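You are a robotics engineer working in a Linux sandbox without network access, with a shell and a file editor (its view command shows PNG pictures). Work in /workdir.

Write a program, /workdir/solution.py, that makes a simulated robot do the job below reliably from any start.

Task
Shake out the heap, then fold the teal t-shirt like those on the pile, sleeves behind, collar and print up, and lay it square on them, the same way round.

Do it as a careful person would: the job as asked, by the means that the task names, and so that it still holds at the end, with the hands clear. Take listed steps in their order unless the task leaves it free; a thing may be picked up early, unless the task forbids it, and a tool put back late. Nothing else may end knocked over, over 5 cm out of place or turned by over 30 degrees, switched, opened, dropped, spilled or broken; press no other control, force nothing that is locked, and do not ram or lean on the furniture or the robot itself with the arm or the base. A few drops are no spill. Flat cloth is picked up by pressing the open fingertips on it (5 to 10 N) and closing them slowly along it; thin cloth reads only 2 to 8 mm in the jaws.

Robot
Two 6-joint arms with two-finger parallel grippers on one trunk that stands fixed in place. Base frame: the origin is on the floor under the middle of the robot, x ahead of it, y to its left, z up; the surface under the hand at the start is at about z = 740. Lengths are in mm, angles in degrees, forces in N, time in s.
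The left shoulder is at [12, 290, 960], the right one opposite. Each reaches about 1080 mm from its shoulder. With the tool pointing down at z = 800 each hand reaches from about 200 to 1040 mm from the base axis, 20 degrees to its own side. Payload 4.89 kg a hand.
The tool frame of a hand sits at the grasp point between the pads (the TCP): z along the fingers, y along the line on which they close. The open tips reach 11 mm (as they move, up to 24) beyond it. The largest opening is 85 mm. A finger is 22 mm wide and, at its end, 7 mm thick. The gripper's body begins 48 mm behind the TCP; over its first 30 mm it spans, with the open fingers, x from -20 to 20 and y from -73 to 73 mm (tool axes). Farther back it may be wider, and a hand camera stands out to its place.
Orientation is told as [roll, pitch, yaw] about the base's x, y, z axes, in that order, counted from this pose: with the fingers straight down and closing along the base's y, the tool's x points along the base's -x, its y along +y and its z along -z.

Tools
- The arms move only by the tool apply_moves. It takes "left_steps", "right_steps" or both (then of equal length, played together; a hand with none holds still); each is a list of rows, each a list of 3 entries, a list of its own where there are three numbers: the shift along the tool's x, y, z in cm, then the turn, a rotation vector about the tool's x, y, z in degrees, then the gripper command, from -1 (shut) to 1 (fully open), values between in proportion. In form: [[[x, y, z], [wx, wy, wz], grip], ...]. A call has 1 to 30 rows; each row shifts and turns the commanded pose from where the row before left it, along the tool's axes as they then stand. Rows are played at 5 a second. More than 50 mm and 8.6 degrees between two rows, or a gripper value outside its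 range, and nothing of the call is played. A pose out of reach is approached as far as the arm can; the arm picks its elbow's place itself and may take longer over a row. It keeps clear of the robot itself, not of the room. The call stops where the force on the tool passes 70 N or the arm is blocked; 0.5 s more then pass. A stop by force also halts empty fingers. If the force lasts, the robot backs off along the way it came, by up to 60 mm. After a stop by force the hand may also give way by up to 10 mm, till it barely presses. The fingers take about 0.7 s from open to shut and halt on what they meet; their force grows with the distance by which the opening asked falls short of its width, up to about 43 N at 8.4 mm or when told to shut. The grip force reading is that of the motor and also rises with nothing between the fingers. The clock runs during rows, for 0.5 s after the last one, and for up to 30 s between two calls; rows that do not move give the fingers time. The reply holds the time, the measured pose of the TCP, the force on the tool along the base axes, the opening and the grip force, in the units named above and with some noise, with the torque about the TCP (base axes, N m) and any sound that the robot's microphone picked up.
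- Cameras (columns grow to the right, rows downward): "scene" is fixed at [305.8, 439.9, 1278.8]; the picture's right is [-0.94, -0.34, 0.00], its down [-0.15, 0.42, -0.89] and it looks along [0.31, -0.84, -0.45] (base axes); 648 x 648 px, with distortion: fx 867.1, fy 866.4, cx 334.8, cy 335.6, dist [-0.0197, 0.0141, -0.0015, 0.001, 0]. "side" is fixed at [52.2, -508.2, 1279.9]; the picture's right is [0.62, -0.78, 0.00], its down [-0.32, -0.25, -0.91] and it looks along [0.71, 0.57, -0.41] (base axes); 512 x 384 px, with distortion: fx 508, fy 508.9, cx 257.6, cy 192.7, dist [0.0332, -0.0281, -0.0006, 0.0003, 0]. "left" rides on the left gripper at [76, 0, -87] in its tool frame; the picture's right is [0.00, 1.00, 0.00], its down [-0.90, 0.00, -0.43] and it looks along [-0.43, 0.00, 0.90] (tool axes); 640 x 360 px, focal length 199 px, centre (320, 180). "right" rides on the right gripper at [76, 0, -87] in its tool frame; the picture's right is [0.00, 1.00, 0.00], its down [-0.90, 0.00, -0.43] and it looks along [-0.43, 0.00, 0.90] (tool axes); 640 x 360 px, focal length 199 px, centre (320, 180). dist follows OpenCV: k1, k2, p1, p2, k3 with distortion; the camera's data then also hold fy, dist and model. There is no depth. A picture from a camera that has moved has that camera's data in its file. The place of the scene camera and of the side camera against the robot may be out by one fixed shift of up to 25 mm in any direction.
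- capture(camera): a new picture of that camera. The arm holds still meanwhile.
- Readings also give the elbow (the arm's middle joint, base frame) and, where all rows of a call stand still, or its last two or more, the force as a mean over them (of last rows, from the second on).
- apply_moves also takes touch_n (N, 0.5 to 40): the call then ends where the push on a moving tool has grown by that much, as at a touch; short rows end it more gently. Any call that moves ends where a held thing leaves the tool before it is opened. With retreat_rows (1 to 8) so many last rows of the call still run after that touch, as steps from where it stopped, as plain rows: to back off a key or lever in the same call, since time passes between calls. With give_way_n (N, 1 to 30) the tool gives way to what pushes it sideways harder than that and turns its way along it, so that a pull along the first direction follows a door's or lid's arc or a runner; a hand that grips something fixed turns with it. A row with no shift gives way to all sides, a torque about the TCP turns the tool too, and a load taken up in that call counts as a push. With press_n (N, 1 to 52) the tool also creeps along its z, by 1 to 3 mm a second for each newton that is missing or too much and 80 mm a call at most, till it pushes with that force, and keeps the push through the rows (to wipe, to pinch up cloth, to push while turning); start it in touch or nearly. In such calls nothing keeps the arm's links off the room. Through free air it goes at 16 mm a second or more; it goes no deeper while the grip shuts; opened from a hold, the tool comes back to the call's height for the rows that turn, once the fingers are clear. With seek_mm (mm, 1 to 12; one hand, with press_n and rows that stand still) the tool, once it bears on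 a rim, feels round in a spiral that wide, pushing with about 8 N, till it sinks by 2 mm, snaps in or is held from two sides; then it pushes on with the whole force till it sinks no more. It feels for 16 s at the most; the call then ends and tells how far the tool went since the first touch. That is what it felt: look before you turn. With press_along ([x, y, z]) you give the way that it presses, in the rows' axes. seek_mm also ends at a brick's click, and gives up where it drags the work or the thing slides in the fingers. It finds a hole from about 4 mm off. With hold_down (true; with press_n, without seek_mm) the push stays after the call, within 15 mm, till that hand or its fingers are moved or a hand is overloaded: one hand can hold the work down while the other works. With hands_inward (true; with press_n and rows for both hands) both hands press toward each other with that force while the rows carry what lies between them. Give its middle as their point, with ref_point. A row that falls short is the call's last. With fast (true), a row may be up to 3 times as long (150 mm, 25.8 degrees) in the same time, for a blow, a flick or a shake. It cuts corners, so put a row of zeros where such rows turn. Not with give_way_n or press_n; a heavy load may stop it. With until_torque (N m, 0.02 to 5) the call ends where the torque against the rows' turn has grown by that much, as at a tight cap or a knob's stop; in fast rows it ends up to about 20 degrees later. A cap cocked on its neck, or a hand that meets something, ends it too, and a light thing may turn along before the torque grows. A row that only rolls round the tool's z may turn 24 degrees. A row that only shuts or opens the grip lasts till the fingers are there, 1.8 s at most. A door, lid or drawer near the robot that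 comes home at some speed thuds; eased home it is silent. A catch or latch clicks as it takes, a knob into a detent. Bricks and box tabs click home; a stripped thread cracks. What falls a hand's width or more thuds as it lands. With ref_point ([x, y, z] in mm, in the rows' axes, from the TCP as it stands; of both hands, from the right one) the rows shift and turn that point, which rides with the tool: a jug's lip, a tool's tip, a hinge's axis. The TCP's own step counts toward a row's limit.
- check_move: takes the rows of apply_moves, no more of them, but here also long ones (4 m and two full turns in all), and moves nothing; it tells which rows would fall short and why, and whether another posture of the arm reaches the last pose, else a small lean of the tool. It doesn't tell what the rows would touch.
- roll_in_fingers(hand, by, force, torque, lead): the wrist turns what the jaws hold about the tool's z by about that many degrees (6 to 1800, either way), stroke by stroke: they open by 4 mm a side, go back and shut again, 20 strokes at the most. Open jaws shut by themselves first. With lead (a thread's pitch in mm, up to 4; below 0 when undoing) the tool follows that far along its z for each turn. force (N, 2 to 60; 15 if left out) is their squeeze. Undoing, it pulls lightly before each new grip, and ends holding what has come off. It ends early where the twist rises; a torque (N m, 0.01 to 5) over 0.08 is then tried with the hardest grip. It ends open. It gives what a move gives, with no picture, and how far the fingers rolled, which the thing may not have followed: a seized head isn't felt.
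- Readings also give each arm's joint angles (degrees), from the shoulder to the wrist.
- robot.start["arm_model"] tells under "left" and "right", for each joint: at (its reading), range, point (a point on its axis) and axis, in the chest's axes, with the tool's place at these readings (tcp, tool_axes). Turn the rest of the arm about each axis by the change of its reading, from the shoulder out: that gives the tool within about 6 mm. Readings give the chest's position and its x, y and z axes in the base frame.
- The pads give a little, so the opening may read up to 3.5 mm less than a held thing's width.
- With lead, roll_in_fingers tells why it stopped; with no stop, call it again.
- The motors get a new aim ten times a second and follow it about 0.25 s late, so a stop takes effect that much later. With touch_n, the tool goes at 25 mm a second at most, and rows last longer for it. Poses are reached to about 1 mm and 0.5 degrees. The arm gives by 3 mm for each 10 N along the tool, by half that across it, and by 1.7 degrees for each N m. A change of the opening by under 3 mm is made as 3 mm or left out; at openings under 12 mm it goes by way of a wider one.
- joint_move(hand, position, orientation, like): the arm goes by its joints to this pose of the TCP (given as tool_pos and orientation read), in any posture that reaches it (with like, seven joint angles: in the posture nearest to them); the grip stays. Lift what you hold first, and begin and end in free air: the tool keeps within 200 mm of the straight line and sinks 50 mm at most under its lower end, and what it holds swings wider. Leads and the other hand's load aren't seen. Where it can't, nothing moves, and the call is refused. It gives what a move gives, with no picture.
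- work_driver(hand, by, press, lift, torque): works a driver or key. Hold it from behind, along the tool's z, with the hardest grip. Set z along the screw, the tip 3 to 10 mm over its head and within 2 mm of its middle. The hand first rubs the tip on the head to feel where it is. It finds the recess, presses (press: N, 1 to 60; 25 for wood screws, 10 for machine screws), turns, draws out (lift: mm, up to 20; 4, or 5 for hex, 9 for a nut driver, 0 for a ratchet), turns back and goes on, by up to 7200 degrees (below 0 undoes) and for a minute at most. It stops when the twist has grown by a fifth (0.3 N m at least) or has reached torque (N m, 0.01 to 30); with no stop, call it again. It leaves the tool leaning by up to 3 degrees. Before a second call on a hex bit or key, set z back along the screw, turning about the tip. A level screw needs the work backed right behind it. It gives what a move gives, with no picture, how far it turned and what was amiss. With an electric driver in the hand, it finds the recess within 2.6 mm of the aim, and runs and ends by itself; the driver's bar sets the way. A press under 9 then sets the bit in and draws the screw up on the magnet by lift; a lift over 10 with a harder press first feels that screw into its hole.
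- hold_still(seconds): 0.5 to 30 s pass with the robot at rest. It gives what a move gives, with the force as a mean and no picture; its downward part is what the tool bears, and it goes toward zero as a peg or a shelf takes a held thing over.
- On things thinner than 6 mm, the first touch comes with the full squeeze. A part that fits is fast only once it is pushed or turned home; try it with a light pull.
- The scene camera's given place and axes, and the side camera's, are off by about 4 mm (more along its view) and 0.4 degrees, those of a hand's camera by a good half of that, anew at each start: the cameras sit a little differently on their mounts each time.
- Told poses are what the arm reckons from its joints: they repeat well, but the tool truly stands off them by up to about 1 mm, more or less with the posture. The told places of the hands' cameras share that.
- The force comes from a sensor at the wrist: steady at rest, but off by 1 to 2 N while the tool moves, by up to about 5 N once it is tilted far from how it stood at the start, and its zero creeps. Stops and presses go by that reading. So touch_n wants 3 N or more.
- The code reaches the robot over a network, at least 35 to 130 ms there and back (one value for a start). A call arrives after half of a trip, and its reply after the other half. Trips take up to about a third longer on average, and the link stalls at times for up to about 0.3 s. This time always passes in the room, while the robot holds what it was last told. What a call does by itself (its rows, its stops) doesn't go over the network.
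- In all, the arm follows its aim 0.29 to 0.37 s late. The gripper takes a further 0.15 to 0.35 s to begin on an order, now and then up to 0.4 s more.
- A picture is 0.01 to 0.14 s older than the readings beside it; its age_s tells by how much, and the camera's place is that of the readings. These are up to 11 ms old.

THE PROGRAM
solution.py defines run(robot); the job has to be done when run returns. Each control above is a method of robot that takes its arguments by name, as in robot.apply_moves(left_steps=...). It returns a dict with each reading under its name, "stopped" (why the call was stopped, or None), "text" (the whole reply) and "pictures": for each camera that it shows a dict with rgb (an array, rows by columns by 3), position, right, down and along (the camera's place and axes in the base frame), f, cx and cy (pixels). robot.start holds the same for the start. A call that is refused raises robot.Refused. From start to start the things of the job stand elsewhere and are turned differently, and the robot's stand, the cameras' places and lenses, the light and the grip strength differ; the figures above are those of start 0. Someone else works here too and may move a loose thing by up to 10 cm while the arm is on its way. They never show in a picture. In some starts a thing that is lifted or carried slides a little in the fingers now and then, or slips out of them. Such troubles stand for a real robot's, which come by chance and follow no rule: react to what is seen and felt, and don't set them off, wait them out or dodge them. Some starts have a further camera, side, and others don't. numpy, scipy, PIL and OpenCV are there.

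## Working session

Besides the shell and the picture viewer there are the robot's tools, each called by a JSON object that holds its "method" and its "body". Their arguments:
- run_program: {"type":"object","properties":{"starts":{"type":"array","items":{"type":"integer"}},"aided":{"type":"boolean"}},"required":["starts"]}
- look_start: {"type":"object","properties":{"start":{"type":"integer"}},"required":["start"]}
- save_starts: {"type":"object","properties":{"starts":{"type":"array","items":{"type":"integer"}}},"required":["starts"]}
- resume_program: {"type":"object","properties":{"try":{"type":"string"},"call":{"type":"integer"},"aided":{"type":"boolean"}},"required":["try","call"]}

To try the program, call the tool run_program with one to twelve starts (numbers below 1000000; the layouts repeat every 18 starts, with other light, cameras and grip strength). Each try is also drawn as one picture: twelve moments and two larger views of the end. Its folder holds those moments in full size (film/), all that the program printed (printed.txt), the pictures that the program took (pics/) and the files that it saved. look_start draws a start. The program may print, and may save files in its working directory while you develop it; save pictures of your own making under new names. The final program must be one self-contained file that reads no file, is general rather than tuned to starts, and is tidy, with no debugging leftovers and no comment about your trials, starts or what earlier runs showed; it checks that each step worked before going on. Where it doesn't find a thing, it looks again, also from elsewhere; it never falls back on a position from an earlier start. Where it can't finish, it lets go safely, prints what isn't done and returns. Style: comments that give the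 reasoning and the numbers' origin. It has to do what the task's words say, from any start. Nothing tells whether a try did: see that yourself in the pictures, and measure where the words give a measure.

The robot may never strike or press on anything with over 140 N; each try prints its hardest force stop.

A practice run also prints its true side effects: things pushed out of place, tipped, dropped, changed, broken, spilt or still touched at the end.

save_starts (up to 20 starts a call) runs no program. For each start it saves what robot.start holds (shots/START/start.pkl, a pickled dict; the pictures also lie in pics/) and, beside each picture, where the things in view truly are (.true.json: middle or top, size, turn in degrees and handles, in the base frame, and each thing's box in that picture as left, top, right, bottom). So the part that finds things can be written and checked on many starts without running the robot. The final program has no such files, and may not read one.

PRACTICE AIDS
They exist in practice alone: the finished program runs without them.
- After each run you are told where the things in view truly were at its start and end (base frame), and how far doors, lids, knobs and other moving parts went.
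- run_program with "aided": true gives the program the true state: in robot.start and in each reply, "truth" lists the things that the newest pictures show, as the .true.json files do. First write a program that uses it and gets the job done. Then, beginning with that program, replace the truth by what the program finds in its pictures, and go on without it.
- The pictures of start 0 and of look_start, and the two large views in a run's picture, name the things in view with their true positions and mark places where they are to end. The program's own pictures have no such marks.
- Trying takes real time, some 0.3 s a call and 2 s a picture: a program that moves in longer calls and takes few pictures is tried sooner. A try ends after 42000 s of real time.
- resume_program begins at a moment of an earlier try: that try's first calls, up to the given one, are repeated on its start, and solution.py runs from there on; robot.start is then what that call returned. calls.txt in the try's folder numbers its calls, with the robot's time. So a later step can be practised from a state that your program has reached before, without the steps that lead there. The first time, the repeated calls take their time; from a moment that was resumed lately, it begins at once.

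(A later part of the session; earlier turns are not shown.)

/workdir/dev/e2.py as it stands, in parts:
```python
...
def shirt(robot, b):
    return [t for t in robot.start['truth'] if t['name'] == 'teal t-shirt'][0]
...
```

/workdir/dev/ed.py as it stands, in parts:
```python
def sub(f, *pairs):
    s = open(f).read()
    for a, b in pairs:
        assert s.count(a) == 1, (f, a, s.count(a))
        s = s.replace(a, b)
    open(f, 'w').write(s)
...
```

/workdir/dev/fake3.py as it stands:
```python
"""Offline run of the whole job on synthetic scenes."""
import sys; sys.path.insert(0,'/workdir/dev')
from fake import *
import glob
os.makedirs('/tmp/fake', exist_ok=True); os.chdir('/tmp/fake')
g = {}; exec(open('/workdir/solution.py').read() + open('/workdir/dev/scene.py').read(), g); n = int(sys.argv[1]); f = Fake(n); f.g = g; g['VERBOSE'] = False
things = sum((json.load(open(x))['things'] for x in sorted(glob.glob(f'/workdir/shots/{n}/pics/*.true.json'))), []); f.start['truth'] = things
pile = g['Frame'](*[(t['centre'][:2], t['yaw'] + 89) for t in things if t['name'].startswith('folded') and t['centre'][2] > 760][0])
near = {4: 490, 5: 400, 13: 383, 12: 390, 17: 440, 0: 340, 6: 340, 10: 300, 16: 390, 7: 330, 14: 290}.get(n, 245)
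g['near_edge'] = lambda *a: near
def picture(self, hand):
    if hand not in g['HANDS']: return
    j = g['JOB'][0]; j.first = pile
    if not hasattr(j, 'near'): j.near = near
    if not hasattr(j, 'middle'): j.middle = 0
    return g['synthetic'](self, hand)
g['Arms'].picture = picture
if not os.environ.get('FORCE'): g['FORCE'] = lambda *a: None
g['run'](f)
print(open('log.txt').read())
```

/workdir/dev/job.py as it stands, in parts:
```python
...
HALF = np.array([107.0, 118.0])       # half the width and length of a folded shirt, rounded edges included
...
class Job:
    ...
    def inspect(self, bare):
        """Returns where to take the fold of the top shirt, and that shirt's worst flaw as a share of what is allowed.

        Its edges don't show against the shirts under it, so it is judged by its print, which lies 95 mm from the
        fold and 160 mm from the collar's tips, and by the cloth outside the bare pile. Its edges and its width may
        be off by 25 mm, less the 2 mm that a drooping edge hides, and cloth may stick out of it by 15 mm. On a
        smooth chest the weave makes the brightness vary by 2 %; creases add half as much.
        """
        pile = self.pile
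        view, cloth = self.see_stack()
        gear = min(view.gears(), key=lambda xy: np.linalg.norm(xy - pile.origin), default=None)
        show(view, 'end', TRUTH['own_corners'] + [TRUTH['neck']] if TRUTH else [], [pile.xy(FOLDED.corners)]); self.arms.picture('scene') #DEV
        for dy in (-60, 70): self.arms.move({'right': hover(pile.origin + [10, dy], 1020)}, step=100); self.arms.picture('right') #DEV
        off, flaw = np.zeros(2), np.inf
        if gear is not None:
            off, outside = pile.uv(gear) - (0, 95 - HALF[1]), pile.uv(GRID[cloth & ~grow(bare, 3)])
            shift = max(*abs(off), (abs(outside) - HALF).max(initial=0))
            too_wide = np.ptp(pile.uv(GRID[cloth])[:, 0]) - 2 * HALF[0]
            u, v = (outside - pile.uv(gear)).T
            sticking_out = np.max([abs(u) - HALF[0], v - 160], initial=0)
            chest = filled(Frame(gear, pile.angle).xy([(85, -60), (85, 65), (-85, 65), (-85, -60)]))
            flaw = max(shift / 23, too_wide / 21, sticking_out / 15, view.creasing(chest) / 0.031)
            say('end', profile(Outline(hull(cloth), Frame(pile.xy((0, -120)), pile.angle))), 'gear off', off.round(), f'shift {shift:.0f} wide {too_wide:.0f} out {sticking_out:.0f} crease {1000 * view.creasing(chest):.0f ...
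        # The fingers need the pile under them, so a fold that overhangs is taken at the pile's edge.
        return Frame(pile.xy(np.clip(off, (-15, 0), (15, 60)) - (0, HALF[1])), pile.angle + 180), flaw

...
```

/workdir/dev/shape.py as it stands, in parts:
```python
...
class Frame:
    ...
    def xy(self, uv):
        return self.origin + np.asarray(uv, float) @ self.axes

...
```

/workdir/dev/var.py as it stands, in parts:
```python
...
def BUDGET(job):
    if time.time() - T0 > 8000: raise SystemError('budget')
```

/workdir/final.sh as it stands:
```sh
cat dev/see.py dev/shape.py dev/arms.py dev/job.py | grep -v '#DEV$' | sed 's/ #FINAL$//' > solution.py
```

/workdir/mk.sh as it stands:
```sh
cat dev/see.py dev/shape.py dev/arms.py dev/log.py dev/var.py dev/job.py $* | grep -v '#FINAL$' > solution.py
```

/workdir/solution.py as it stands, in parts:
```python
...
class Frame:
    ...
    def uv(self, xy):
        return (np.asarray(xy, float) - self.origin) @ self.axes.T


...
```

```bash
cd /workdir; sed -n 220,262p dev/job.py; cat dev/shape.py
```

```text
        self.grasp({'left': (end, heading(end - held) + 90)}, {'left': unit(heading(held - end))}, 55, top=TABLE_Z + 6)
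        self.shake_and_lay_inward(350)                # from the sleeves to the hem

    def take_edge(self, mask, edge, half, inset):
        """Pinches the shirt at half to each side of a frame that heads out of it, and inset behind that frame."""
        # Closing along the edge makes a pleat that runs down the shirt, which doesn't turn the edge over. Beyond
        # 40 degrees one hand would have to turn right round, to keep its camera from the other.
        closing = 90 + np.clip(edge.angle, -40, 40)
        self.grasp({h: (onto_cloth(mask, edge.xy((s * half, -inset))), closing) for h, s in SIDE.items()},
                   {h: -unit(edge.angle + 35 * s) for h, s in SIDE.items()}, 45)

    def hang_by_shoulders(self, mask, shirt):
        self.take_edge(mask, Frame(shirt.origin, wrap(shirt.angle + 180)), 135, 62)
        self.shake_and_lay_inward(430)                # from the shoulders to the hem

    def hang_by_hem(self, mask, hem, half):
        """Hangs the shirt by the corners of its hem, shakes it and lays it away from the robot."""
        a, y = self.arms, self.middle
        self.take_edge(mask, hem, half - 13, 15)
        # The shirt is 481 mm long, and its low end swings after the hands. So they start short of the work place,
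        # and end 20 mm beyond where it would just lie flat: that pull draws the wrinkles out.
        at = self.pair()
        start, end = max(self.near - 50, 340), self.near + 485
        here = (a.tip('left')[0] + a.tip('right')[0]) / 2
        a.move({h: pose(z=TABLE_Z + 60) for h in HANDS}, at(((here + start) / 2 + 60, y), TABLE_Z + 260),
               at((start + 30, y), TABLE_Z + 550), step=80)
        if FORCE(self, 'hang1'): a.move({'left': pose(opening=30)}) #DEV
        if FORCE(self, 'hang2'): a.move(at((self.near + 250, y), 1200)); a.move({h: pose(opening=30) for h in HANDS}) #DEV
        self.shake(HANDS, (100, 0, 0))
        a.move(at((start, y), TABLE_Z + 495), {'rows': 4}, step=60)
        a.move(at((end - 40, y), TABLE_Z + 35), at((end, y), TABLE_Z + 9), step=60)
        self.check_hold()
        # The opening fingers move outward on the cloth, which spreads the pleats that they held.
        a.move({h: pose(z=TABLE_Z + 3) for h in HANDS}, {'rows': 2})
        spreading = [{h: pose(a.aim[h][:2] + [0, out * SIDE[h]], opening=opening) for h in HANDS}
                     for out, opening in ((0, 20), (10, 40), (20, 40))]
        a.move(*spreading, {'rows': 2}, {h: pose(z=TABLE_Z + 65) for h in HANDS}, step=35)

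    def spread(self, xy):
        """Looks and hangs the shirt by turns till it lies flat, print down, collar near. Returns its frame and mask."""
        # A heap is high, so it is looked at from right above, by the hand that then takes it.
        shoulder = self.arms.base['right']
        self.make_room()

# ---------------------------------------------------------------------------------------------------------------
# Shapes: the outlines of the flat and of the folded shirt, and how they are found in a plan.

class Frame:
    """A place on the table: v runs along its heading and u to the left of that."""

    def __init__(self, origin, angle):
        self.origin, self.angle = np.asarray(origin, float), float(angle)
        self.axes = np.array([unit(angle + 90), unit(angle)])

    def xy(self, uv):
        return self.origin + np.asarray(uv, float) @ self.axes

    def uv(self, xy):
        return (np.asarray(xy, float) - self.origin) @ self.axes.T


class Pattern:
    """A symmetric outline, given as the named parts of its half with u > 0 and sampled every 12 mm."""

    def __init__(self, half):
        whole = [(name, side, np.array(line, float)[::side] * [side, 1])
                 for side in (1, -1) for name, line in half[::side]]
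        self.corners = np.vstack([line for _, _, line in whole])
        self.area = cv2.contourArea(self.corners.astype(np.float32))
        samples = []
        for name, side, line in whole:
            for start, step in zip(line, np.diff(line, axis=0)):
                n = max(1, round(np.linalg.norm(step) / 12))
                outward = np.array([step[1], -step[0]]) / np.linalg.norm(step)
                samples += [(start + (i + 0.5) / n * step, outward, name, side) for i in range(n)]
        self.points, self.normals, self.names, self.sides = (np.array(column) for column in zip(*samples))


# The garment's own measures. Flat, v runs from the collar to the hem; folded, from the fold to the collar.
TEE = Pattern([('collar', [(0, 17), (30, 13), (55, 0)]),
               ('shoulder', [(55, 0), (75, 15), (149, 45)]),
               ('sleeve', [(149, 45), (198, 70), (273, 123), (217, 215), (179, 204)]),
               ('side', [(179, 204), (177, 481)]),
               ('hem', [(177, 481), (0, 481)])])
FOLDED = Pattern([('fold', [(0, -113), (99, -110)]),
                  ('side', [(99, -110), (101, 105)]),
                  ('top', [(101, 105), (0, 108)])])
GEAR = np.array([4.0, -43.0])     # the middle of the print on a folded shirt
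PILE_Z = TABLE_Z + 39             # the pile's top: two folded shirts


def border(mask):
    lines, _ = cv2.findContours(mask.astype(np.uint8), cv2.RETR_EXTERNAL, cv2.CHAIN_APPROX_NONE)
    return from_cell(max(lines, key=len)[:, 0])


def sample(field, xy):
    return ndimage.map_coordinates(field, np.moveaxis(to_cell(xy), -1, 0)[::-1], order=1, mode='nearest')


class Fit(Frame):
    """Where a pattern lies best on a piece of cloth, of which parts may be turned in.

    anchor is (uv, xy): a point of the pattern and where that is known to lie.
    Places and turns are complex numbers here, so that many guesses are refined at once.
    """

    def __init__(self, mask, pattern, anchor=None):
        inside = mask.astype(np.uint8)
        outer, inner = (cv2.distanceTransform(part, cv2.DIST_L2, 5) for part in (1 - inside, inside))
        field = CELL * (outer - inner + inside - 0.5)       # distance from the cloth's edge, negative on the cloth
        rim = border(mask) @ [1, 1j]
        points, normals = pattern.points @ [1j, 1], pattern.normals @ [1j, 1]

        # Each guess lays one point of the pattern on one point of the rim, edge along edge.
        along = np.roll(rim, -8) - np.roll(rim, 8)
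        turn = (-1j * along / np.maximum(abs(along), 1e-6))[::6, None] / normals[::3]
        shift = rim[::6, None] - turn * points[::3]
        miss = abs(shift + turn * (anchor[0] @ [1j, 1]) - anchor[1] @ [1, 1j]) if anchor else np.zeros(turn.shape)
        likely = miss <= max(25, miss.min())
        turn, shift = turn[likely][:, None], shift[likely][:, None]

        def match(tolerance, every=1):
            """A point counts where the cloth's edge is near it and runs the same way."""
            p, n = shift + turn * points[::every], turn * normals[::every]
            before, behind = (sample(field, np.stack([q.real, q.imag], -1)) for q in (p + 6 * n, p - 6 * n))
            gap = (before + behind) / 2
            return np.clip((before - behind) / 10, 0, 1) ** 2 * np.exp(-(gap / tolerance) ** 2), gap, p, n

        # The best guesses are refined by damped least squares; a turn counts as the shift that it makes at 200 mm.
        best = np.argsort(-match(14, 2)[0].sum(1))[:120]
        turn, shift = turn[best], shift[best]
        for tolerance in (25, 20, 15, 12, 10, 8, 8, 8):
            weight, gap, p, n = match(tolerance)
            slope = np.stack([n.real, n.imag, ((p - shift).conj() * n).imag / 200], -1)
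            normal = np.einsum('hp,hpi,hpj->hij', weight, slope, slope) + 0.3 * np.eye(3)
            step = -np.linalg.solve(normal, np.einsum('hp,hpi->hi', weight * gap, slope)[..., None])
            shift, turn = shift + step[:, 0] + 1j * step[:, 1], turn * np.exp(1j * step[:, 2] / 200)

        # Cloth can be missing from the pattern but can hardly lie outside it, so that share of the rim counts against.
        weight = match(10)[0]
        corners = pattern.corners[:, ::-1].astype(np.float32)
        spill = np.array([np.mean([cv2.pointPolygonTest(corners, (q.real, q.imag), True) < -20 for q in guess])
                          for guess in (rim[::12] - shift) / turn])
        best = np.argmax(weight.mean(1) - 0.5 * spill)
        super().__init__([shift[best, 0].real, shift[best, 0].imag], np.degrees(np.angle(turn[best, 0])))
        self.pattern, self.weight, self.spill = pattern, weight[best], spill[best]

    def share(self):
        """The share of the pattern's outline that the cloth's edge follows."""
        return float(self.weight.mean())

    def shares(self, name):
        """The same for one part of the outline, on each side of the pattern; the poorer side comes first."""
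        part = self.pattern.names == name
        return sorted(self.weight[part & (self.pattern.sides == side)].mean() for side in (1, -1))


class Outline:
    """The edges of a piece of cloth, measured in a frame."""

    def __init__(self, mask, frame):
        self.uv = frame.uv(border(mask))
        self.frame = frame #DEV

    def extreme(self, axis, sign, at):
        """The median over five neighbouring cuts, so that a small notch or tip doesn't count."""
        cuts = [self.uv[abs(self.uv[:, 1 - axis] - (at + shift)) < 2.5, axis] for shift in (-8, -4, 0, 4, 8)]
        found = [(sign * cut).max() for cut in cuts if len(cut)]
        if not found:
            raise Trouble('a part of the shirt is not where it belongs')
        return sign * float(np.median(found))

    def side(self, sign, v):
        return self.extreme(0, sign, v)

    def end(self, sign, u):
        return self.extreme(1, sign, u)

    def side_line(self, sign, v0, v1):
        """One side as a straight line, u over v."""
        rows = np.arange(v0, v1, 16.0)
        return np.polynomial.Polynomial.fit(rows, [self.side(sign, v) for v in rows], 1).convert()


def loose_end(mask, shoulder, within=np.inf):
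    """The spot and the heading of the part that stands out most from a heap: the one with the least cloth round it.

    It is looked for up to 1020 mm from the shoulder, as far as a hand can pinch, and within so many mm of the far end.
    """
    rim, cloth = border(mask), GRID[mask]
    away = np.linalg.norm(rim - shoulder[:2], axis=1)
    rim = rim[away <= max(1020, away.min())]
    rim = rim[rim[:, 0] > rim[:, 0].max() - within]
    crowd = sum(cv2.filter2D(mask.astype(np.float32), -1, disc(r) / disc(r).sum()) for r in (50, 80))
    lobe = cloth[np.linalg.norm(cloth - rim[np.argmin(sample(crowd, rim))], axis=1) < 75]
    outward = heading(lobe.mean(0) - cloth.mean(0))
    reach = lobe @ unit(outward)
    return lobe[reach > reach.max() - 35].mean(0), outward


def far_hem(mask):
    """The frame and the half length of the cloth's far edge, if that is straight, square and about as long as a hem."""
    cloth = GRID[mask]
    left, right = (cloth[np.argmax(cloth @ unit(aslant))] for aslant in (45, -45))
    edge, half = Frame((left + right) / 2, wrap(heading(left - right) - 90)), np.linalg.norm(left - right) / 2
    band = filled(edge.xy([(half, 0), (half, -200), (-half, -200), (-half, 0)]))
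    if 125 < half < 195 and mask[band].mean() > 0.92 and edge.uv(cloth)[:, 1].max() < 35:
        return edge, half
    return None


def onto_cloth(mask, xy):
    """The spot nearest to xy that lies half a finger's width and a little more inside the cloth."""
    cloth = GRID[~grow(~mask, 14)]
    return cloth[np.argmin(np.linalg.norm(cloth - xy, axis=1))]


def find_pile(view, last):
    """The pile is the cloth round a gear that fits the folded outline; the gear also tells which way round it lies.

    last is its frame as it was last seen, if it has been. Nobody moves it by over 100 mm, so a gear that lies much
    farther off belongs to the loose shirt.
    """
    fits = [Fit(view.cloth & (np.linalg.norm(GRID - gear, axis=-1) < 230), FOLDED, anchor=(GEAR, gear))
            for gear in view.gears() if last is None or np.linalg.norm(gear - last.xy(GEAR)) < 170]
    return max((fit for fit in fits if fit.share() > 0.5), key=Fit.share, default=None)


def near_edge(view, pile):
    """The x of the table's near edge, found in the 500 mm to the left of the pile.

    Should the colours mislead, the pile bounds it: that lies wholly on the table, and near this edge.
    """
    top = cv2.morphologyEx((view.grey | grow(view.cloth, 20)).astype(np.uint8), cv2.MORPH_OPEN, disc(10)) > 0
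    column, row = to_cell(pile.origin).astype(int)
    edge = np.median([GRID_X[row + np.argmin(top[row:, c]), c] for c in range(column - 250, column, 4)])
    return float(np.clip(edge, pile.origin[0] - 260, pile.origin[0] - 150))
```

```bash
cd /workdir; cat dev/see.py dev/arms.py; cat dev/ed.py; cat dev/var.py
```

```text
"""Shake out the heaped t-shirt, fold it like those on the pile and lay it square on them.

1. Shake out. The shirt is hung by a loose end, then by that end and the one farthest from it, then by its two
   hem corners. Laid down from there it lies flat, print down, with the collar toward the robot. It is looked at
   each time that it lies; where it has fallen otherwise, it is next taken by the shoulders, a sleeve or a free end.
2. Fold. Each side goes onto the back together with its sleeve; then the hem is brought to the collar.
3. Stack. The packet is lifted by its fold and laid on the pile, loose ends first. That turns it over, so that
   collar and print are up and the collar points away from the robot.

All is measured with the hand cameras, which are the best calibrated and can be brought right over the cloth.
Lengths are in mm and angles in degrees, in the robot's base frame; a heading counts from x toward y.
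"""
import time, pickle #DEV
from collections import namedtuple

import cv2
import numpy as np
from scipy import ndimage
from scipy.spatial.transform import Rotation

# ---------------------------------------------------------------------------------------------------------------
# Seeing: the pictures are redrawn as one plan of the table, on which cloth is told by its colour.

TABLE_Z = 740.0
CELL = 2.0                        # about one pixel of a hand camera from 400 mm up
X_FAR, Y_LEFT = 1300.0, 900.0     # the plan covers all that the arms can reach
GRID_X, GRID_Y = np.meshgrid(np.arange(X_FAR, 100, -CELL), np.arange(Y_LEFT, -1000, -CELL), indexing='ij')
GRID = np.stack([GRID_X, GRID_Y], -1)
# The pixels of a hand camera that its own open fingers cover.
OWN_FINGERS = np.array([(0, 360), (0, 345), (115, 272), (165, 260), (225, 205), (262, 205), (262, 262), (250, 314),
                        (390, 314), (380, 262), (380, 205), (418, 205), (478, 260), (528, 272), (640, 345),
                        (640, 360)], np.int32)


def unit(degrees):
    return np.array([np.cos(np.radians(degrees)), np.sin(np.radians(degrees))])


def heading(vector):
    return float(np.degrees(np.arctan2(vector[1], vector[0])))


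def wrap(degrees, period=360.0):
    return (degrees + period / 2) % period - period / 2


def to_cell(xy):
    xy = np.asarray(xy, float)
    return np.stack([(Y_LEFT - xy[..., 1]) / CELL, (X_FAR - xy[..., 0]) / CELL], -1)


def from_cell(cell):
    cell = np.asarray(cell, float)
    return np.stack([X_FAR - cell[..., 1] * CELL, Y_LEFT - cell[..., 0] * CELL], -1)


def disc(radius):
    n = 2 * int(round(radius / CELL)) + 1
    return cv2.getStructuringElement(cv2.MORPH_ELLIPSE, (n, n))


def grow(mask, mm):
    return cv2.distanceTransform((~mask).astype(np.uint8), cv2.DIST_L2, 5) * CELL <= mm


def area(mask):
    return mask.sum() * CELL ** 2


def filled(polygon):
    return cv2.fillPoly(np.zeros(GRID_X.shape, np.uint8), [np.round(to_cell(polygon)).astype(np.int32)], 1) > 0


def hull(mask):
    return filled(cv2.convexHull(GRID[mask].astype(np.float32))[:, 0])


def pieces(mask, least):
    """The connected parts of a mask that cover at least so many mm2, the largest first."""
    labels, _ = ndimage.label(mask)
    sizes = np.bincount(labels.ravel())[1:] * CELL ** 2
    return [labels == i + 1 for i in np.argsort(-sizes) if sizes[i] >= least]


def project(picture, points):
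    rays = points - picture['position']
    scale = picture['f'] / np.maximum(rays @ picture['along'], 1e-3)
    return picture['cx'] + scale * (rays @ picture['right']), picture['cy'] + scale * (rays @ picture['down'])


def balanced(picture):
    """The picture without its colour cast. The table is grey, and fills most of the rows above the fingers."""
    rgb = picture['rgb'].astype(np.float32) + 1
    level = rgb.mean(-1)
    grey = (np.ptp(rgb, axis=-1) < 0.3 * level) & (level > 60) & (level < 245)
    grey[210:] = False
    cast = np.median(rgb[grey] / level[grey][:, None], axis=0) if grey.sum() > 500 else np.ones(3)
    return (rgb / cast).astype(np.float32)


class View:
    """A plan of the level z; each spot is taken from the nearest camera that sees it."""

    def __init__(self, pictures, z=TABLE_Z + 4):
        points = np.dstack([GRID, np.full(GRID_X.shape, z)])
        self.rgb = np.zeros(points.shape, np.float32)
        nearest = np.full(GRID_X.shape, np.inf)
        for picture in pictures:
            columns, rows = (a.astype(np.float32) for a in project(picture, points))
            clear = np.ones(picture['rgb'].shape[:2], np.uint8)
            cv2.fillPoly(clear, [OWN_FINGERS], 0)
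            clear[[0, -1]] = clear[:, [0, -1]] = 0
            away = np.linalg.norm(points - picture['position'], axis=-1)
            take = (cv2.remap(clear, columns, rows, cv2.INTER_NEAREST) > 0) & (away < nearest)
            self.rgb[take] = cv2.remap(balanced(picture), columns, rows, cv2.INTER_LINEAR)[take]
            nearest[take] = away[take]
        self.seen = np.isfinite(nearest)
        r, g, b = np.moveaxis(cv2.GaussianBlur(self.rgb, (0, 0), 0.7) + 1, -1, 0)
        # Ratios hold in any light. Green over red is 0.3 on teal and 0 on grey, so a blurred edge lies halfway.
        self.teal = self.seen & ((g - r) / (g + r) > 0.15) & (g > 0.98 * b) & (g > 22)
        # Green over blue is 0.08 on teal and at least 0.2 on the yellow print, even where that is overexposed.
        # (g - b) / (r - b) is at least 0.7 on the print and 0.5 on wood and cardboard.
        warm = ((g - b) / (g + b) > 0.13) & (r > 0.85 * g)
        self.yellow = self.seen & warm & (g - b > 0.62 * (r - b)) & grow(self.teal, 25)
        self.grey = self.seen & (np.ptp([r, g, b], axis=0) < 0.2 * g) & (g > 45)
        cloth = cv2.morphologyEx((self.teal | self.yellow).astype(np.uint8), cv2.MORPH_OPEN, disc(2))
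        self.cloth = ndimage.binary_fill_holes(cloth)

    def gears(self):
        """The middles of the printed gears of which at least half shows (a whole one covers 7000 mm2)."""
        return [GRID[gear].mean(0) for gear in pieces(ndimage.binary_fill_holes(self.yellow), 3500)]

    def creasing(self, region):
        """By what share the brightness of the unprinted cloth in a region varies over 3 to 12 mm, a crease's size."""
        plain = (region & ~grow(~self.teal, 8)).astype(np.float32)
        sums = np.dstack([np.log(self.rgb[..., 1] + 1) * plain, plain])
        fine, coarse = (np.divide(*cv2.GaussianBlur(sums, (0, 0), mm / CELL)[plain > 0].T) for mm in (3, 12))
        return float(np.std(fine - coarse))


# ---------------------------------------------------------------------------------------------------------------
# Moving: poses of the fingertips become rows for apply_moves.

HANDS = ('left', 'right')
SIDE = {'left': 1.0, 'right': -1.0}
DOWN = np.diag([-1.0, 1.0, -1.0])     # the tool's axes at orientation [0, 0, 0]
TIP = 24.0                            # the shut fingertips reach so far beyond the TCP
SHUT, OPEN = 0.0, 85.0
KEEP = np.nan
UPRIGHT = (0.0, 0.0)


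class Trouble(Exception):
    """A step has not worked; the job can be begun again."""


class Lost(Exception):
    """A thing can't be found from anywhere; the job can't go on."""


def pose(xy=(KEEP, KEEP), z=KEEP, yaw=KEEP, tilt=(KEEP, KEEP), opening=KEEP):
    """A pose of the shut fingertips; what is left out stays as it is.

    The fingers close along the heading yaw + 90. tilt points the way that they point, and is as long as their lean.
    """
    return np.array([*xy, z, yaw, *tilt, opening], float)


def tool_axes(yaw, tilt):
    lean, turn = (cv2.Rodrigues(np.radians(np.array(vector, float)))[0]
                  for vector in ([tilt[1], -tilt[0], 0], [0, 0, yaw]))
    return lean @ turn @ DOWN


def tip_shortfall(opening):
    """How much shorter open fingers are than shut ones: they swing on 57 mm links (13 mm when fully open)."""
    return max(0.0, 56.0 - np.sqrt(57.15 ** 2 - (opening / 2 - 4.9) ** 2))


class Arms:
    # From the arm model: the wrist lies 242 mm behind the TCP and hangs on a 100 mm link, 134 mm beside the plane
    # of upper arm and forearm. These two span from 150 to 817 mm; the elbow is kept off both of its limits.
    WRIST, LINK, OFFSET, SPAN = 242.0, 100.0, 134.0, (180.0, 803.0)
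    TRUNK = 275.0     # a wrist that stays so far ahead keeps its link clear of the trunk

    def __init__(self, robot):
        self.robot, self.state = robot, dict(robot.start)
        self.base = {h: np.add(robot.start['chest position'], robot.start['arm_model'][h]['point'][0]) for h in HANDS}
        self.aim = {h: self.measured(h) for h in HANDS}

    def axes(self, hand):
        return Rotation.from_euler('xyz', self.state[hand + '_orientation'], degrees=True).as_matrix() @ DOWN

    def tip(self, hand):
        return np.array(self.state[hand + '_tool_pos']) + TIP * self.axes(hand)[:, 2]

    def measured(self, hand):
        """The pose that the hand is in. Under 15 mm its fingers are taken to be shut on something."""
        axes, tip, opening = self.axes(hand), self.tip(hand), self.state[hand + '_opening']
        tilt = np.degrees(np.arccos(np.clip(-axes[2, 2], -1, 1))) * unit(heading(axes[:, 2]))
        yaw = heading((tool_axes(0, tilt) @ DOWN).T @ axes[:, 1]) - 90
        return pose(tip[:2], tip[2], wrap(yaw), tilt, opening if opening > 15 else SHUT)

    def holds(self, hand, least=1.2):
        """Empty fingers read 0, and a sound pinch of cloth 2 to 8 mm."""
        return self.aim[hand][6] == SHUT and self.state[hand + '_opening'] > least

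    def wrist(self, hand, tip, axes):
        return tip - (TIP + self.WRIST) * axes[:, 2] - self.base[hand]

    def stretch(self, hand, tip, axes):
        """How far upper arm and forearm have to span for this pose."""
        wrist = self.wrist(hand, tip, axes)
        plane = heading(wrist) + SIDE[hand] * np.degrees(np.arcsin(min(1.0, self.OFFSET / np.hypot(*wrist[:2]))))
        link = np.cross(axes[:, 2], [*unit(plane + 90), 0])
        end = wrist - self.LINK * link / np.linalg.norm(link)
        return np.hypot(end[:2] @ unit(plane), end[2])

    def cramp(self, hand, tip, axes):
        """By how much this pose is too near the robot."""
        ahead = (self.base[hand] + self.wrist(hand, tip, axes))[0]
        return max(0.0, self.TRUNK - ahead, self.SPAN[0] - self.stretch(hand, tip, axes))

    def reaching(self, hand, p):
        """TCP, tool axes and opening for a pose. Cloth doesn't mind a lean, so the hand leans as its reach needs:
        outward where the arm would be too short, and back toward the robot where the arm would be cramped.
        """
        outward = unit(heading(p[:3] - self.base[hand]) + 5 * SIDE[hand])
        least = np.inf
        for lean in range(80):
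            leaning = tool_axes(p[3], p[4:6] + lean * outward)
            stretch = self.stretch(hand, p[:3], leaning)
            if stretch > least - 0.3:
                break
            axes, least = leaning, stretch
            if stretch < self.SPAN[1]:
                break
        for lean in range(1, 60):
            if not self.cramp(hand, p[:3], axes):
                break
            axes = tool_axes(p[3], p[4:6] - (lean, 0))
        return p[:3] - TIP * axes[:, 2], axes, p[6]

    @staticmethod
    def rows(path):
        return [[(axes.T @ (there - here) / 10).tolist(),
                 Rotation.from_matrix(axes.T @ new_axes).as_rotvec(degrees=True).tolist(),
                 float(np.clip(2 * opening / OPEN - 1, -1, 1))]
                for (here, axes, _), (there, new_axes, opening) in zip(path, path[1:])]

    def move(self, *legs, step=45.0, **options):
        """Goes through the legs in straight lines, by at most step mm a row.

        A leg maps hands to poses. It may have a 'step' of its own, and 'rows', the least that it lasts.
        """
        hands = [h for h in HANDS if any(h in leg for leg in legs)]
        now = {h: np.r_[self.tip(h), self.aim[h][3:]] for h in hands}
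        path = {h: [(np.array(self.state[h + '_tool_pos']), self.axes(h), now[h][6])] for h in hands}
        for leg in legs:
            goal = {h: np.where(np.isnan(leg.get(h, pose())), now[h], leg.get(h, pose())) for h in hands}
            length = max(np.linalg.norm((goal[h] - now[h])[:3]) for h in hands)
            least = max(leg.get('rows', 1), int(np.ceil(length / leg.get('step', step))))
            for n in range(least, least + 40):      # a row may turn by 25.8 degrees, or by 8.6 in a press
                part = {h: [self.reaching(h, p) for p in np.linspace(now[h], goal[h], n + 1)] for h in hands}
                if max(np.linalg.norm(row[1]) for h in hands for row in self.rows(part[h])) <= (7.5 if options else 20):
                    break
            for h in hands:
                path[h] += part[h][1:]
            now = goal
        self.aim.update(now)
        rows = {h: self.rows(path[h]) for h in hands}
        for i in range(0, len(rows[hands[0]]), 30):
            self.play({h + '_steps': rows[h][i:i + 30] for h in hands}, options)
        # A call ends without a word at a row that is out of reach. The next move then starts from where the hand is.
        miss = max(np.linalg.norm(self.tip(h) - now[h][:3]) for h in hands)
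        if miss > 20:
            self.aim.update({h: np.r_[self.measured(h)[:6], now[h][6]] for h in hands})
        if miss > 60:
            raise Trouble('a pose is out of reach')

    def play(self, steps, options):
        shift, turn = np.max([np.linalg.norm(row[:2], axis=1) for rows in steps.values() for row in rows], axis=0)
        fast = {'fast': True} if shift > 4.99 or turn > 8.55 else {}
        try:
            self.state.update(self.robot.apply_moves(**steps, **fast, **options))
            LOG(self, options) #DEV
            fault = self.state['stopped']
        except self.robot.Refused as refusal:
            fault = refusal
        if fault:
            self.aim = {h: self.measured(h) for h in HANDS}
            raise Trouble(f'a move was not carried out ({fault})')

    def picture(self, hand):
        reply = self.robot.capture(camera=hand) #DEV
        LOGP(self, hand, reply); return reply['pictures'][hand] #DEV
        return self.robot.capture(camera=hand)['pictures'][hand]

    def stance(self, hand, xy, closing, wanted=0.0):
        """Yaw and tilt for a pinch that closes as nearly along the given heading as the reach allows.

        The hand leans only about its closing line, so that both tips bear, and as nearly as it can by the wanted
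        angle. Of the two yaws that close alike it takes the one that keeps its camera away from the other hand.
        """
        choices = []
        for swing in (0, 15, -15, 30, -30, 45, -45, 60, -60, 75, -75, 90):
            yaw = wrap(closing + swing - 90 + 45 * SIDE[hand], 180) - 45 * SIDE[hand]
            away = unit(yaw) * np.sign(unit(yaw) @ (xy - self.base[hand][:2]))
            for lean in range(-21, 36, 3):
                place = hand, np.r_[xy, TABLE_Z], tool_axes(yaw, lean * away)
                short = max(self.cramp(*place), self.stretch(*place) - self.SPAN[1] + 3)
                choices.append((abs(swing) + 1.5 * abs(lean - wanted) + 20 * short, short, yaw, lean * away))
        _, short, yaw, tilt = min(choices, key=lambda choice: choice[0])
        if short > 12:
            raise Trouble('the cloth is out of reach')
        return yaw, tilt

    def pinch(self, spots, opening, top=TABLE_Z + 4, over=66.0):
        """Presses the open tips on the cloth with 7 N and shuts them along it.

        spots maps hands to (xy, closing heading) and perhaps a wanted lean. top is the height of the cloth, and
        over the room kept above it on the way there.
        """
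        stances = {h: self.stance(h, *spot) for h, spot in spots.items()}
        # A leaning finger meets the cloth with a corner, some 9 mm beside its middle.
        low = {h: top - tip_shortfall(opening) + 9 * np.sin(np.radians(np.hypot(*stances[h][1]))) for h in spots}
        self.move({h: pose(spots[h][0], top + over, *stances[h], opening) for h in spots},
                  {'step': 40, **{h: pose(z=low[h] + 10) for h in spots}}, {h: pose(z=low[h]) for h in spots}, step=100)
        if any(np.linalg.norm(self.tip(h)[:2] - spots[h][0]) > 15 for h in spots):
            raise Trouble('a hand does not reach its spot')
        # The last, hard squeeze pushes the tips down. Near its shoulder an arm is too stiff to give way to that,
        # so there the cloth is only gathered under the press, and squeezed from 2 mm higher.
        stiff = any(np.linalg.norm(spots[h][0] - self.base[h][:2]) < 400 for h in spots)
        self.move({'rows': 2}, {h: pose(opening=12 if stiff else SHUT) for h in spots}, press_n=7.0)
        if stiff:
            self.move({h: pose(z=self.tip(h)[2] + 2) for h in spots}, {h: pose(opening=SHUT) for h in spots})

def sub(f, *pairs):
    s = open(f).read()
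    for a, b in pairs:
        assert s.count(a) == 1, (f, a, s.count(a))
        s = s.replace(a, b)
    open(f, 'w').write(s)
def between(f, a, b, new):
    s = open(f).read(); i, j = s.index(a), s.index(b); open(f, 'w').write(s[:i] + new + s[j:])

V = {}
def choose(robot):
    n = layout(robot); order = [17, 0, 2, 3, 7, 10, 11, 16, 13, 12, 4, 8]; k = order.index(n) if n in order else n % 12
    V.update(force=(None, None, None, None, None, None, None, 'hang2', 'hang1', 'pile', 'packet', None)[k], first=(60, 120, 180, 240, 300, 90, 200, 0, 0, 0, 0, 270)[k])
    say('layout', n, V)
def FIRST(mask, b):
    spot, out = loose_end(mask, b); d = V.pop('first', 0)
    if not d: return spot, out
    c = GRID[mask]; r = c @ unit(out + d); tip = c[np.argmax(r)]
    return c[(r > r.max() - 35) & (np.linalg.norm(c - tip, axis=1) < 55)].mean(0), out + d
def FORCE(job, where):
    if V.get('force') == where: V['force'] = None; say('FORCED', where); return True
def BUDGET(job):
    if time.time() - T0 > 8000: raise SystemError('budget')
```

```bash
cd /workdir; sed -n 258,305p dev/job.py; diff <(sed -n '/def spread/,/# ----- folding/p' dev/final_026.py) <(sed -n '/def spread/,/# ----- folding/p' dev/job.py | grep -v '#DEV$')
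```

```text
    def spread(self, xy):
        """Looks and hangs the shirt by turns till it lies flat, print down, collar near. Returns its frame and mask."""
        # A heap is high, so it is looked at from right above, by the hand that then takes it.
        shoulder = self.arms.base['right']
        self.make_room()
        self.open_out(*FIRST(self.see_shirt(xy, 1030, ['right'], TABLE_Z + 4), shoulder)) #DEV
        self.open_out(*loose_end(self.see_shirt(xy, 1030, ['right'], TABLE_Z + 4), shoulder)) #FINAL
        by_hem = 0                # how many times in a row it has just been hung by the hem
        for _ in range(12):
            BUDGET(self) #DEV
            mask = self.see_shirt((self.near + 260, self.middle))
            shirt, hem = Fit(mask, TEE), far_hem(mask)
            # Only collar and shoulders tell the heading for sure. With the sleeves' tips turned in, the flat shirt
            # covers 90 % of its pattern; doubled over in any way, it covers less than 75 %.
            turn, cover = abs(shirt.angle), area(mask) / TEE.area
            known = cover > 0.4 and np.mean(shirt.shares('collar')) * shirt.shares('shoulder')[0] > 0.3
            flat = known and cover > 0.86 and shirt.shares('hem')[0] > 0.4 and shirt.spill < 0.05
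            say('free', np.round(shirt.origin), round(shirt.angle), f'cover {cover:.2f} spill {shirt.spill:.2f}', parts(shirt), 'printed', self.printed, 'known', known, 'hem', hem and (round(hem[0].angle), round(hem[1])), 'by_hem', by_hem) #DEV
            if flat and by_hem and turn < 20 and not self.printed:
                return shirt, mask
            if known and cover > 0.75 and (self.printed == (turn < 90) or 45 < turn < 115 or by_hem > 1):
                # Hanging it by the hem would end with the print up, or hasn't helped. It is opened out anew from
                # under the sleeve that belongs on the right; from there the other sleeve hangs lowest by 40 mm.
                s = 1 if self.printed else -1
                self.open_out(onto_cloth(mask, shirt.xy((s * 163, 242))), shirt.angle + s * 90)
            elif known and turn > 115:
                self.hang_by_shoulders(mask, shirt)
            elif hem and by_hem < 2:
                self.hang_by_hem(mask, *hem)
                by_hem += 1
                continue
            else:
                # An end that was held may be two, pinched together. The one that hung lowest is single.
                self.open_out(*loose_end(mask, shoulder, within=50))
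            by_hem = 0
        raise Trouble('the shirt does not come to lie flat')

    # ----- folding

    def turn_over(self, landings, way, rise):
        """Carries the pinched edge along an arch to where each hand lands, and lets go.

        The arch is flatter than a half circle by the factor rise, so the flap never pulls at what lies flat. The
        hands lean into the turn, and leave by brushing on along the way: both tip the pinched margin forward.
        """
        a = self.arms
        legs = []
        for angle in np.linspace(0, np.pi, 8)[1:]:
6c6
<         self.open_out(*loose_end(self.see_shirt(xy, 1030, ['right'], TABLE_Z + 4), shoulder))
---
>         self.open_out(*loose_end(self.see_shirt(xy, 1030, ['right'], TABLE_Z + 4), shoulder)) #FINAL
13d12
<             known = sum(shirt.shares('collar')) > 1.0 and shirt.shares('shoulder')[0] > 0.45
14a14
>             known = cover > 0.4 and np.mean(shirt.shares('collar')) * shirt.shares('shoulder')[0] > 0.3
```

```bash
cd /workdir/dev; cp job.py bak4/job_pre030.py; python3 - <<'E'
from ed import *
sub('job.py',
("""                # Hanging it by the hem would end with the print up, or hasn't helped. It is opened out anew from
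                # under the sleeve that belongs on the right; from there the other sleeve hangs lowest by 40 mm.
""","""                # Hanging it by the hem would end with the print up, or hasn't helped. It is opened out anew from
                # the sleeve that belongs in the right hand.
"""),
("shirt.xy((s * 163, 242))), shirt.angle + s * 90)","shirt.xy((s * 200, 165))), shirt.angle + s * 60)"),
("for _ in range(12):\n            BUDGET","for _ in range(14):\n            BUDGET"),
("which lies 95 mm from the","which lies 100 mm from the"),
("(0, 95 - HALF[1])","(0, 100 - HALF[1])"),
)
E
cd ..; grep -h "gear off" runs/029_*/printed.txt | sed 's/.*gear off/gear off/' ; for d in runs/029_*; do echo $d; grep -h "gear off" $d/printed.txt | sed 's/.*gear off/gear off/'; done; for d in runs/02[78]_*; do echo $d; grep -h "gear off" $d/printed.txt | sed 's/.*gear off/gear off/'; done
```

```text
runs/029_start144
runs/029_start146
runs/029_start147
runs/029_start148
runs/029_start151
runs/029_start152
runs/029_start154
runs/029_start155
runs/029_start156
runs/029_start157
runs/029_start160
runs/029_start161
runs/027_start140
runs/028_start140
```

```bash
cd /workdir; ls runs/029_start148 | head -30; cat dev/log.py; cat runs/029_start148/printed.txt | tail; grep -l "gear off" -r runs --include=*.txt | head -50
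```

```text
calls.txt
film
film.png
log.txt
pics
printed.txt
solution.py
v01_look.png
v02_strip.png
v03_look.png
v04_look.png
v05_look.png
v06_look.png
v07_look.png
v08_strip.png
v09_look.png
v10_strip.png
v11_look.png
v12_strip.png
v13_look.png
v14_strip.png
v15_look.png
v16_look.png
v17_strip.png
v18_look.png
v19_look.png
v20_look.png
v21_look.png
v22_look.png
v23_end.png

T0 = time.time(); TRUTH = {}
def LOG(a, options):
    s = a.state
    print(f"  [{time.time()-T0:5.0f}] t={s['t']} {options or ''} {s['stopped'] or ''}", *[f"| {h[0]} {np.round(a.tip(h)).astype(int).tolist()} {np.round(s[h+'_orientation']).astype(int).tolist()} F{s[h+'_wrist_force']} o{s[h+'_opening']}" for h in HANDS], file=LOGF, flush=True)
    for h in HANDS:
        e = np.linalg.norm(a.tip(h)[:2] - a.aim[h][:2])
        if e > 8: print('     SHORT', h, round(e), file=LOGF, flush=True)
    extra = [l for l in s['text'].split('\n') if not l.startswith(('t:', 'left', 'right', 'chest', 'stopped'))]
    if extra: print('     TEXT', extra, file=LOGF, flush=True)
    for t in s.get('truth') or []:
        if t['name'] == 'teal t-shirt' and VERBOSE: print('        truth', [np.round(t[k]).astype(int).tolist() for k in ('own_corners', 'neck')], t['top_z'], file=LOGF, flush=True)
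VERBOSE = True
PILE = {}
def LOGP(a, hand, reply):
    for t in reply.get('truth') or []:
        if t['name'].startswith('folded') and t['centre'][2] > 760: PILE.update(t)
    for t in reply.get('truth') or []:
        if t['name'] == 'teal t-shirt':
            TRUTH.update(t); print(f"  pic {hand} t={a.state['t']}", [np.round(t[k]).astype(int).tolist() for k in ('own_corners', 'neck')], t['lies_open'], t['top_z'], file=LOGF, flush=True)
LOGF = open('log.txt', 'w')
def say(*a): print(*a, file=LOGF, flush=True)
NSHOT = [0]
def show(view, name, marks=(), polys=()):
    im = view.rgb.clip(0, 255).astype(np.uint8)
    for p in marks: cv2.circle(im, tuple(np.round(to_cell(p[:2])).astype(int).tolist()), 3, (255, 0, 0), 1)
    for p in polys: cv2.polylines(im, [np.round(to_cell(p)).astype(np.int32)], True, (255, 0, 255), 1)
    NSHOT[0] += 1
    cv2.imwrite(f'v{NSHOT[0]:02d}_{name}.png', im[..., ::-1])
def guarded(f):
    def g(robot):
        import traceback
        try: f(robot)
        except Exception as e:
            traceback.print_exc(file=LOGF); LOGF.flush(); print('EXC', repr(e)[:150])
    return g
HEAPS = {0: [637, -92], 1: [505, 48], 2: [544, -22], 3: [527, -72], 4: [745, -224], 5: [670, 117], 6: [664, 0], 7: [509, 85], 8: [428, 117], 9: [534, 88], 10: [585, 129], 11: [569, -56], 12: [601, -35], 13: [658, 4], 14: [616, 13], 15: [529, -60], 16: [605, 70], 17: [731, 17]}
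def layout(robot):
    T = [t for t in robot.start.get('truth', []) if t['name'] == 'teal t-shirt']
    return min(HEAPS, key=lambda n: np.hypot(*(np.array(HEAPS[n]) - T[0]['centre'][:2]))) if T else 0
FAKE = False
def parts(f): return ' '.join(f'{n}:{f.shares(n)[0]:.1f}/{f.shares(n)[1]:.1f}' for n in dict.fromkeys(f.pattern.names))
def profile(o):
    def r(f, *a):
        try: return int(round(f(*a)))
        except Trouble: return None
    return f"L{[r(o.side, 1, v) for v in (50, 135, 200, 300, 380, 450)]} R{[r(o.side, -1, v) for v in (50, 135, 200, 300, 380, 450)]} ends{[[r(o.end, s, u) for u in (80, 55, 0, -55, -80)] for s in (-1, 1)]} top {TRUTH.get('top_z')} neck {np.round(o.frame.uv(TRUTH['neck'][:2])) if TRUTH else ''}"
Mishap: forced.
Mishap: the shirt does not lie neatly on the pile.
EXC SystemError('budget')
runs/023_start108/log.txt
runs/029_start152/log.txt
runs/029_start151/log.txt
runs/022_start95/log.txt
runs/022_start106/log.txt
runs/015_start23/log.txt
runs/029_start148/log.txt
runs/021_start74/log.txt
runs/021_start75/log.txt
runs/016_start59/log.txt
runs/015_start8/log.txt
runs/023_start124/log.txt
runs/016_start71/log.txt
runs/022_start96/log.txt
runs/021_start85/log.txt
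runs/015_start36/log.txt
runs/016_start66/log.txt
runs/021_start73/log.txt
runs/021_start82/log.txt
runs/029_start154/log.txt
runs/015_start25/log.txt
runs/029_start157/log.txt
runs/022_start104/log.txt
runs/016_start69/log.txt
runs/021_start72/log.txt
runs/015_start35/log.txt
runs/022_start91/log.txt
runs/022_start103/log.txt
runs/015_start21/log.txt
runs/016_start55/log.txt
runs/016_start58/log.txt
runs/016_start70/log.txt
runs/015_start28/log.txt
runs/029_start146/log.txt
runs/015_start20/log.txt
runs/021_start77/log.txt
runs/022_start105/log.txt
runs/029_start156/log.txt
runs/015_start22/log.txt
runs/029_start144/log.txt
runs/021_start80/log.txt
runs/016_start68/log.txt
runs/015_start29/log.txt
runs/022_start102/log.txt
runs/022_start98/log.txt
runs/016_start62/log.txt
runs/028_start140/log.txt
runs/021_start83/log.txt
runs/021_start76/log.txt
runs/016_start63/log.txt
```

```bash
cd /workdir; for d in runs/02[2-9]_*; do grep -h "gear off" $d/log.txt 2>/dev/null| sed "s|.*gear off|$d gear off|"; done
```

```text
runs/022_start102 gear off [4. 6.] shift 6 out [8. 3.]
runs/022_start103 gear off [ 4. 11.] shift 11 out [13.  4.]
runs/022_start104 gear off [-2.  3.] shift 4 out [2. 4.]
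runs/022_start105 gear off [-2. -0.] shift 2 out [-2.  2.]
runs/022_start106 gear off [  1. -14.] shift 14 out [-0.  7.]
runs/022_start91 gear off [7. 3.] shift 7 out [2. 7.]
runs/022_start94 gear off [12. 20.] shift 20 out [19.  6.]
runs/022_start94 gear off [1. 3.] shift 9 out [10.  3.]
runs/022_start95 gear off [ 2. -2.] shift 4 out [1. 2.]
runs/022_start96 gear off [3. 7.] shift 7 out [3. 6.]
runs/022_start98 gear off [-0.  3.] shift 10 out [10.  3.]
runs/022_start99 gear off [-7.  5.] shift 7 out [2. 5.]
runs/023_start108 gear off [ 1. -2.] shift 4 out [-6.  2.] crease 21 flaw 66
runs/023_start124 gear off [8. 1.] shift 8 out [11.  3.] crease 19 flaw 71
runs/028_start140 gear off [ -3. -16.] shift 16 wide -5 out 4 crease 30 flaw 98
runs/028_start140 gear off [  1. -16.] shift 16 wide 12 out 19 crease 28 flaw 127
runs/029_start144 gear off [ 7. 12.] shift 12 wide 2 out 3 crease 16 flaw 53
runs/029_start146 gear off [-1. 15.] shift 15 wide -2 out 7 crease 21 flaw 68
runs/029_start148 gear off [ 7. -6.] shift 10 wide 6 out 17 crease 27 flaw 116
runs/029_start148 gear off [-13.   2.] shift 27 wide 51 out 38 crease 39 flaw 253
runs/029_start151 gear off [-3. -2.] shift 5 wide -5 out 3 crease 18 flaw 57
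runs/029_start152 gear off [ 6. 18.] shift 18 wide 6 out 8 crease 24 flaw 80
runs/029_start154 gear off [5. 8.] shift 8 wide 9 out 13 crease 47 flaw 152
runs/029_start154 gear off [-1. -6.] shift 11 wide 11 out 11 crease 24 flaw 77
runs/029_start156 gear off [8. 8.] shift 8 wide -8 out 3 crease 15 flaw 48
runs/029_start156 gear off [5. 3.] shift 5 wide 3 out 9 crease 20 flaw 66
runs/029_start157 gear off [-4.  1.] shift 7 wide -1 out 1 crease 24 flaw 78
```

```bash
cd /workdir/dev; python3 - <<'E'
from ed import *
sub('job.py',
("""            u, v = (outside - pile.uv(gear)).T
""","""            # The print may be some mm off the shirt's middle, so that is taken halfway between it and the pile's.
            u, v = (outside - pile.uv(gear) * (0.5, 1)).T
"""),
("fold and 160 mm from the collar's tips, and by the cloth outside the bare pile. Its edges and its width may\n        be off by 25 mm, less the 2 mm that a drooping edge hides, and cloth may stick out of it by 15 mm. On a\n        smooth chest the weave makes the brightness vary by 2 %; creases add half as much.",
 "fold and up to 160 mm from the collar's tips, and by the cloth outside the bare pile. Its edges and its width\n        may be off by 25 mm, less the 2 mm that a drooping edge hides, and cloth may stick out of it by 15 mm. On a\n        smooth chest the weave makes the brightness vary by 2 %; creases add half as much."),
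)
E
cd ..; sh mk.sh; (time python3 dev/fake3.py 3) 2>&1 | tail -8; sh final.sh; python3 dev/lint.py; cp solution.py dev/final_030.py; grep -n "DEV\|FINAL\|say(\|show(" solution.py
```

```text
  [    4] t=183.0   | l [460, 100, 1200] [0, -5, 0] F[0.0, 0.0, 0.0] o85.0 | r [460, -340, 1200] [0, 15, 0] F[0.0, 0.0, 0.0] o85.0
  [    4] t=184.4   | l [690, 320, 1200] [0, -5, 0] F[0.0, 0.0, 0.0] o85.0 | r [690, -120, 1200] [3, 8, 0] F[0.0, 0.0, 0.0] o85.0
  [    4] t=185.4   | l [560, 470, 1200] [0, -5, 0] F[0.0, 0.0, 0.0] o85.0 | r [560, 30, 1200] [1, 14, 0] F[0.0, 0.0, 0.0] o85.0


real	0m4.888s
user	0m4.945s
sys	0m0.237s
1037 lines
```

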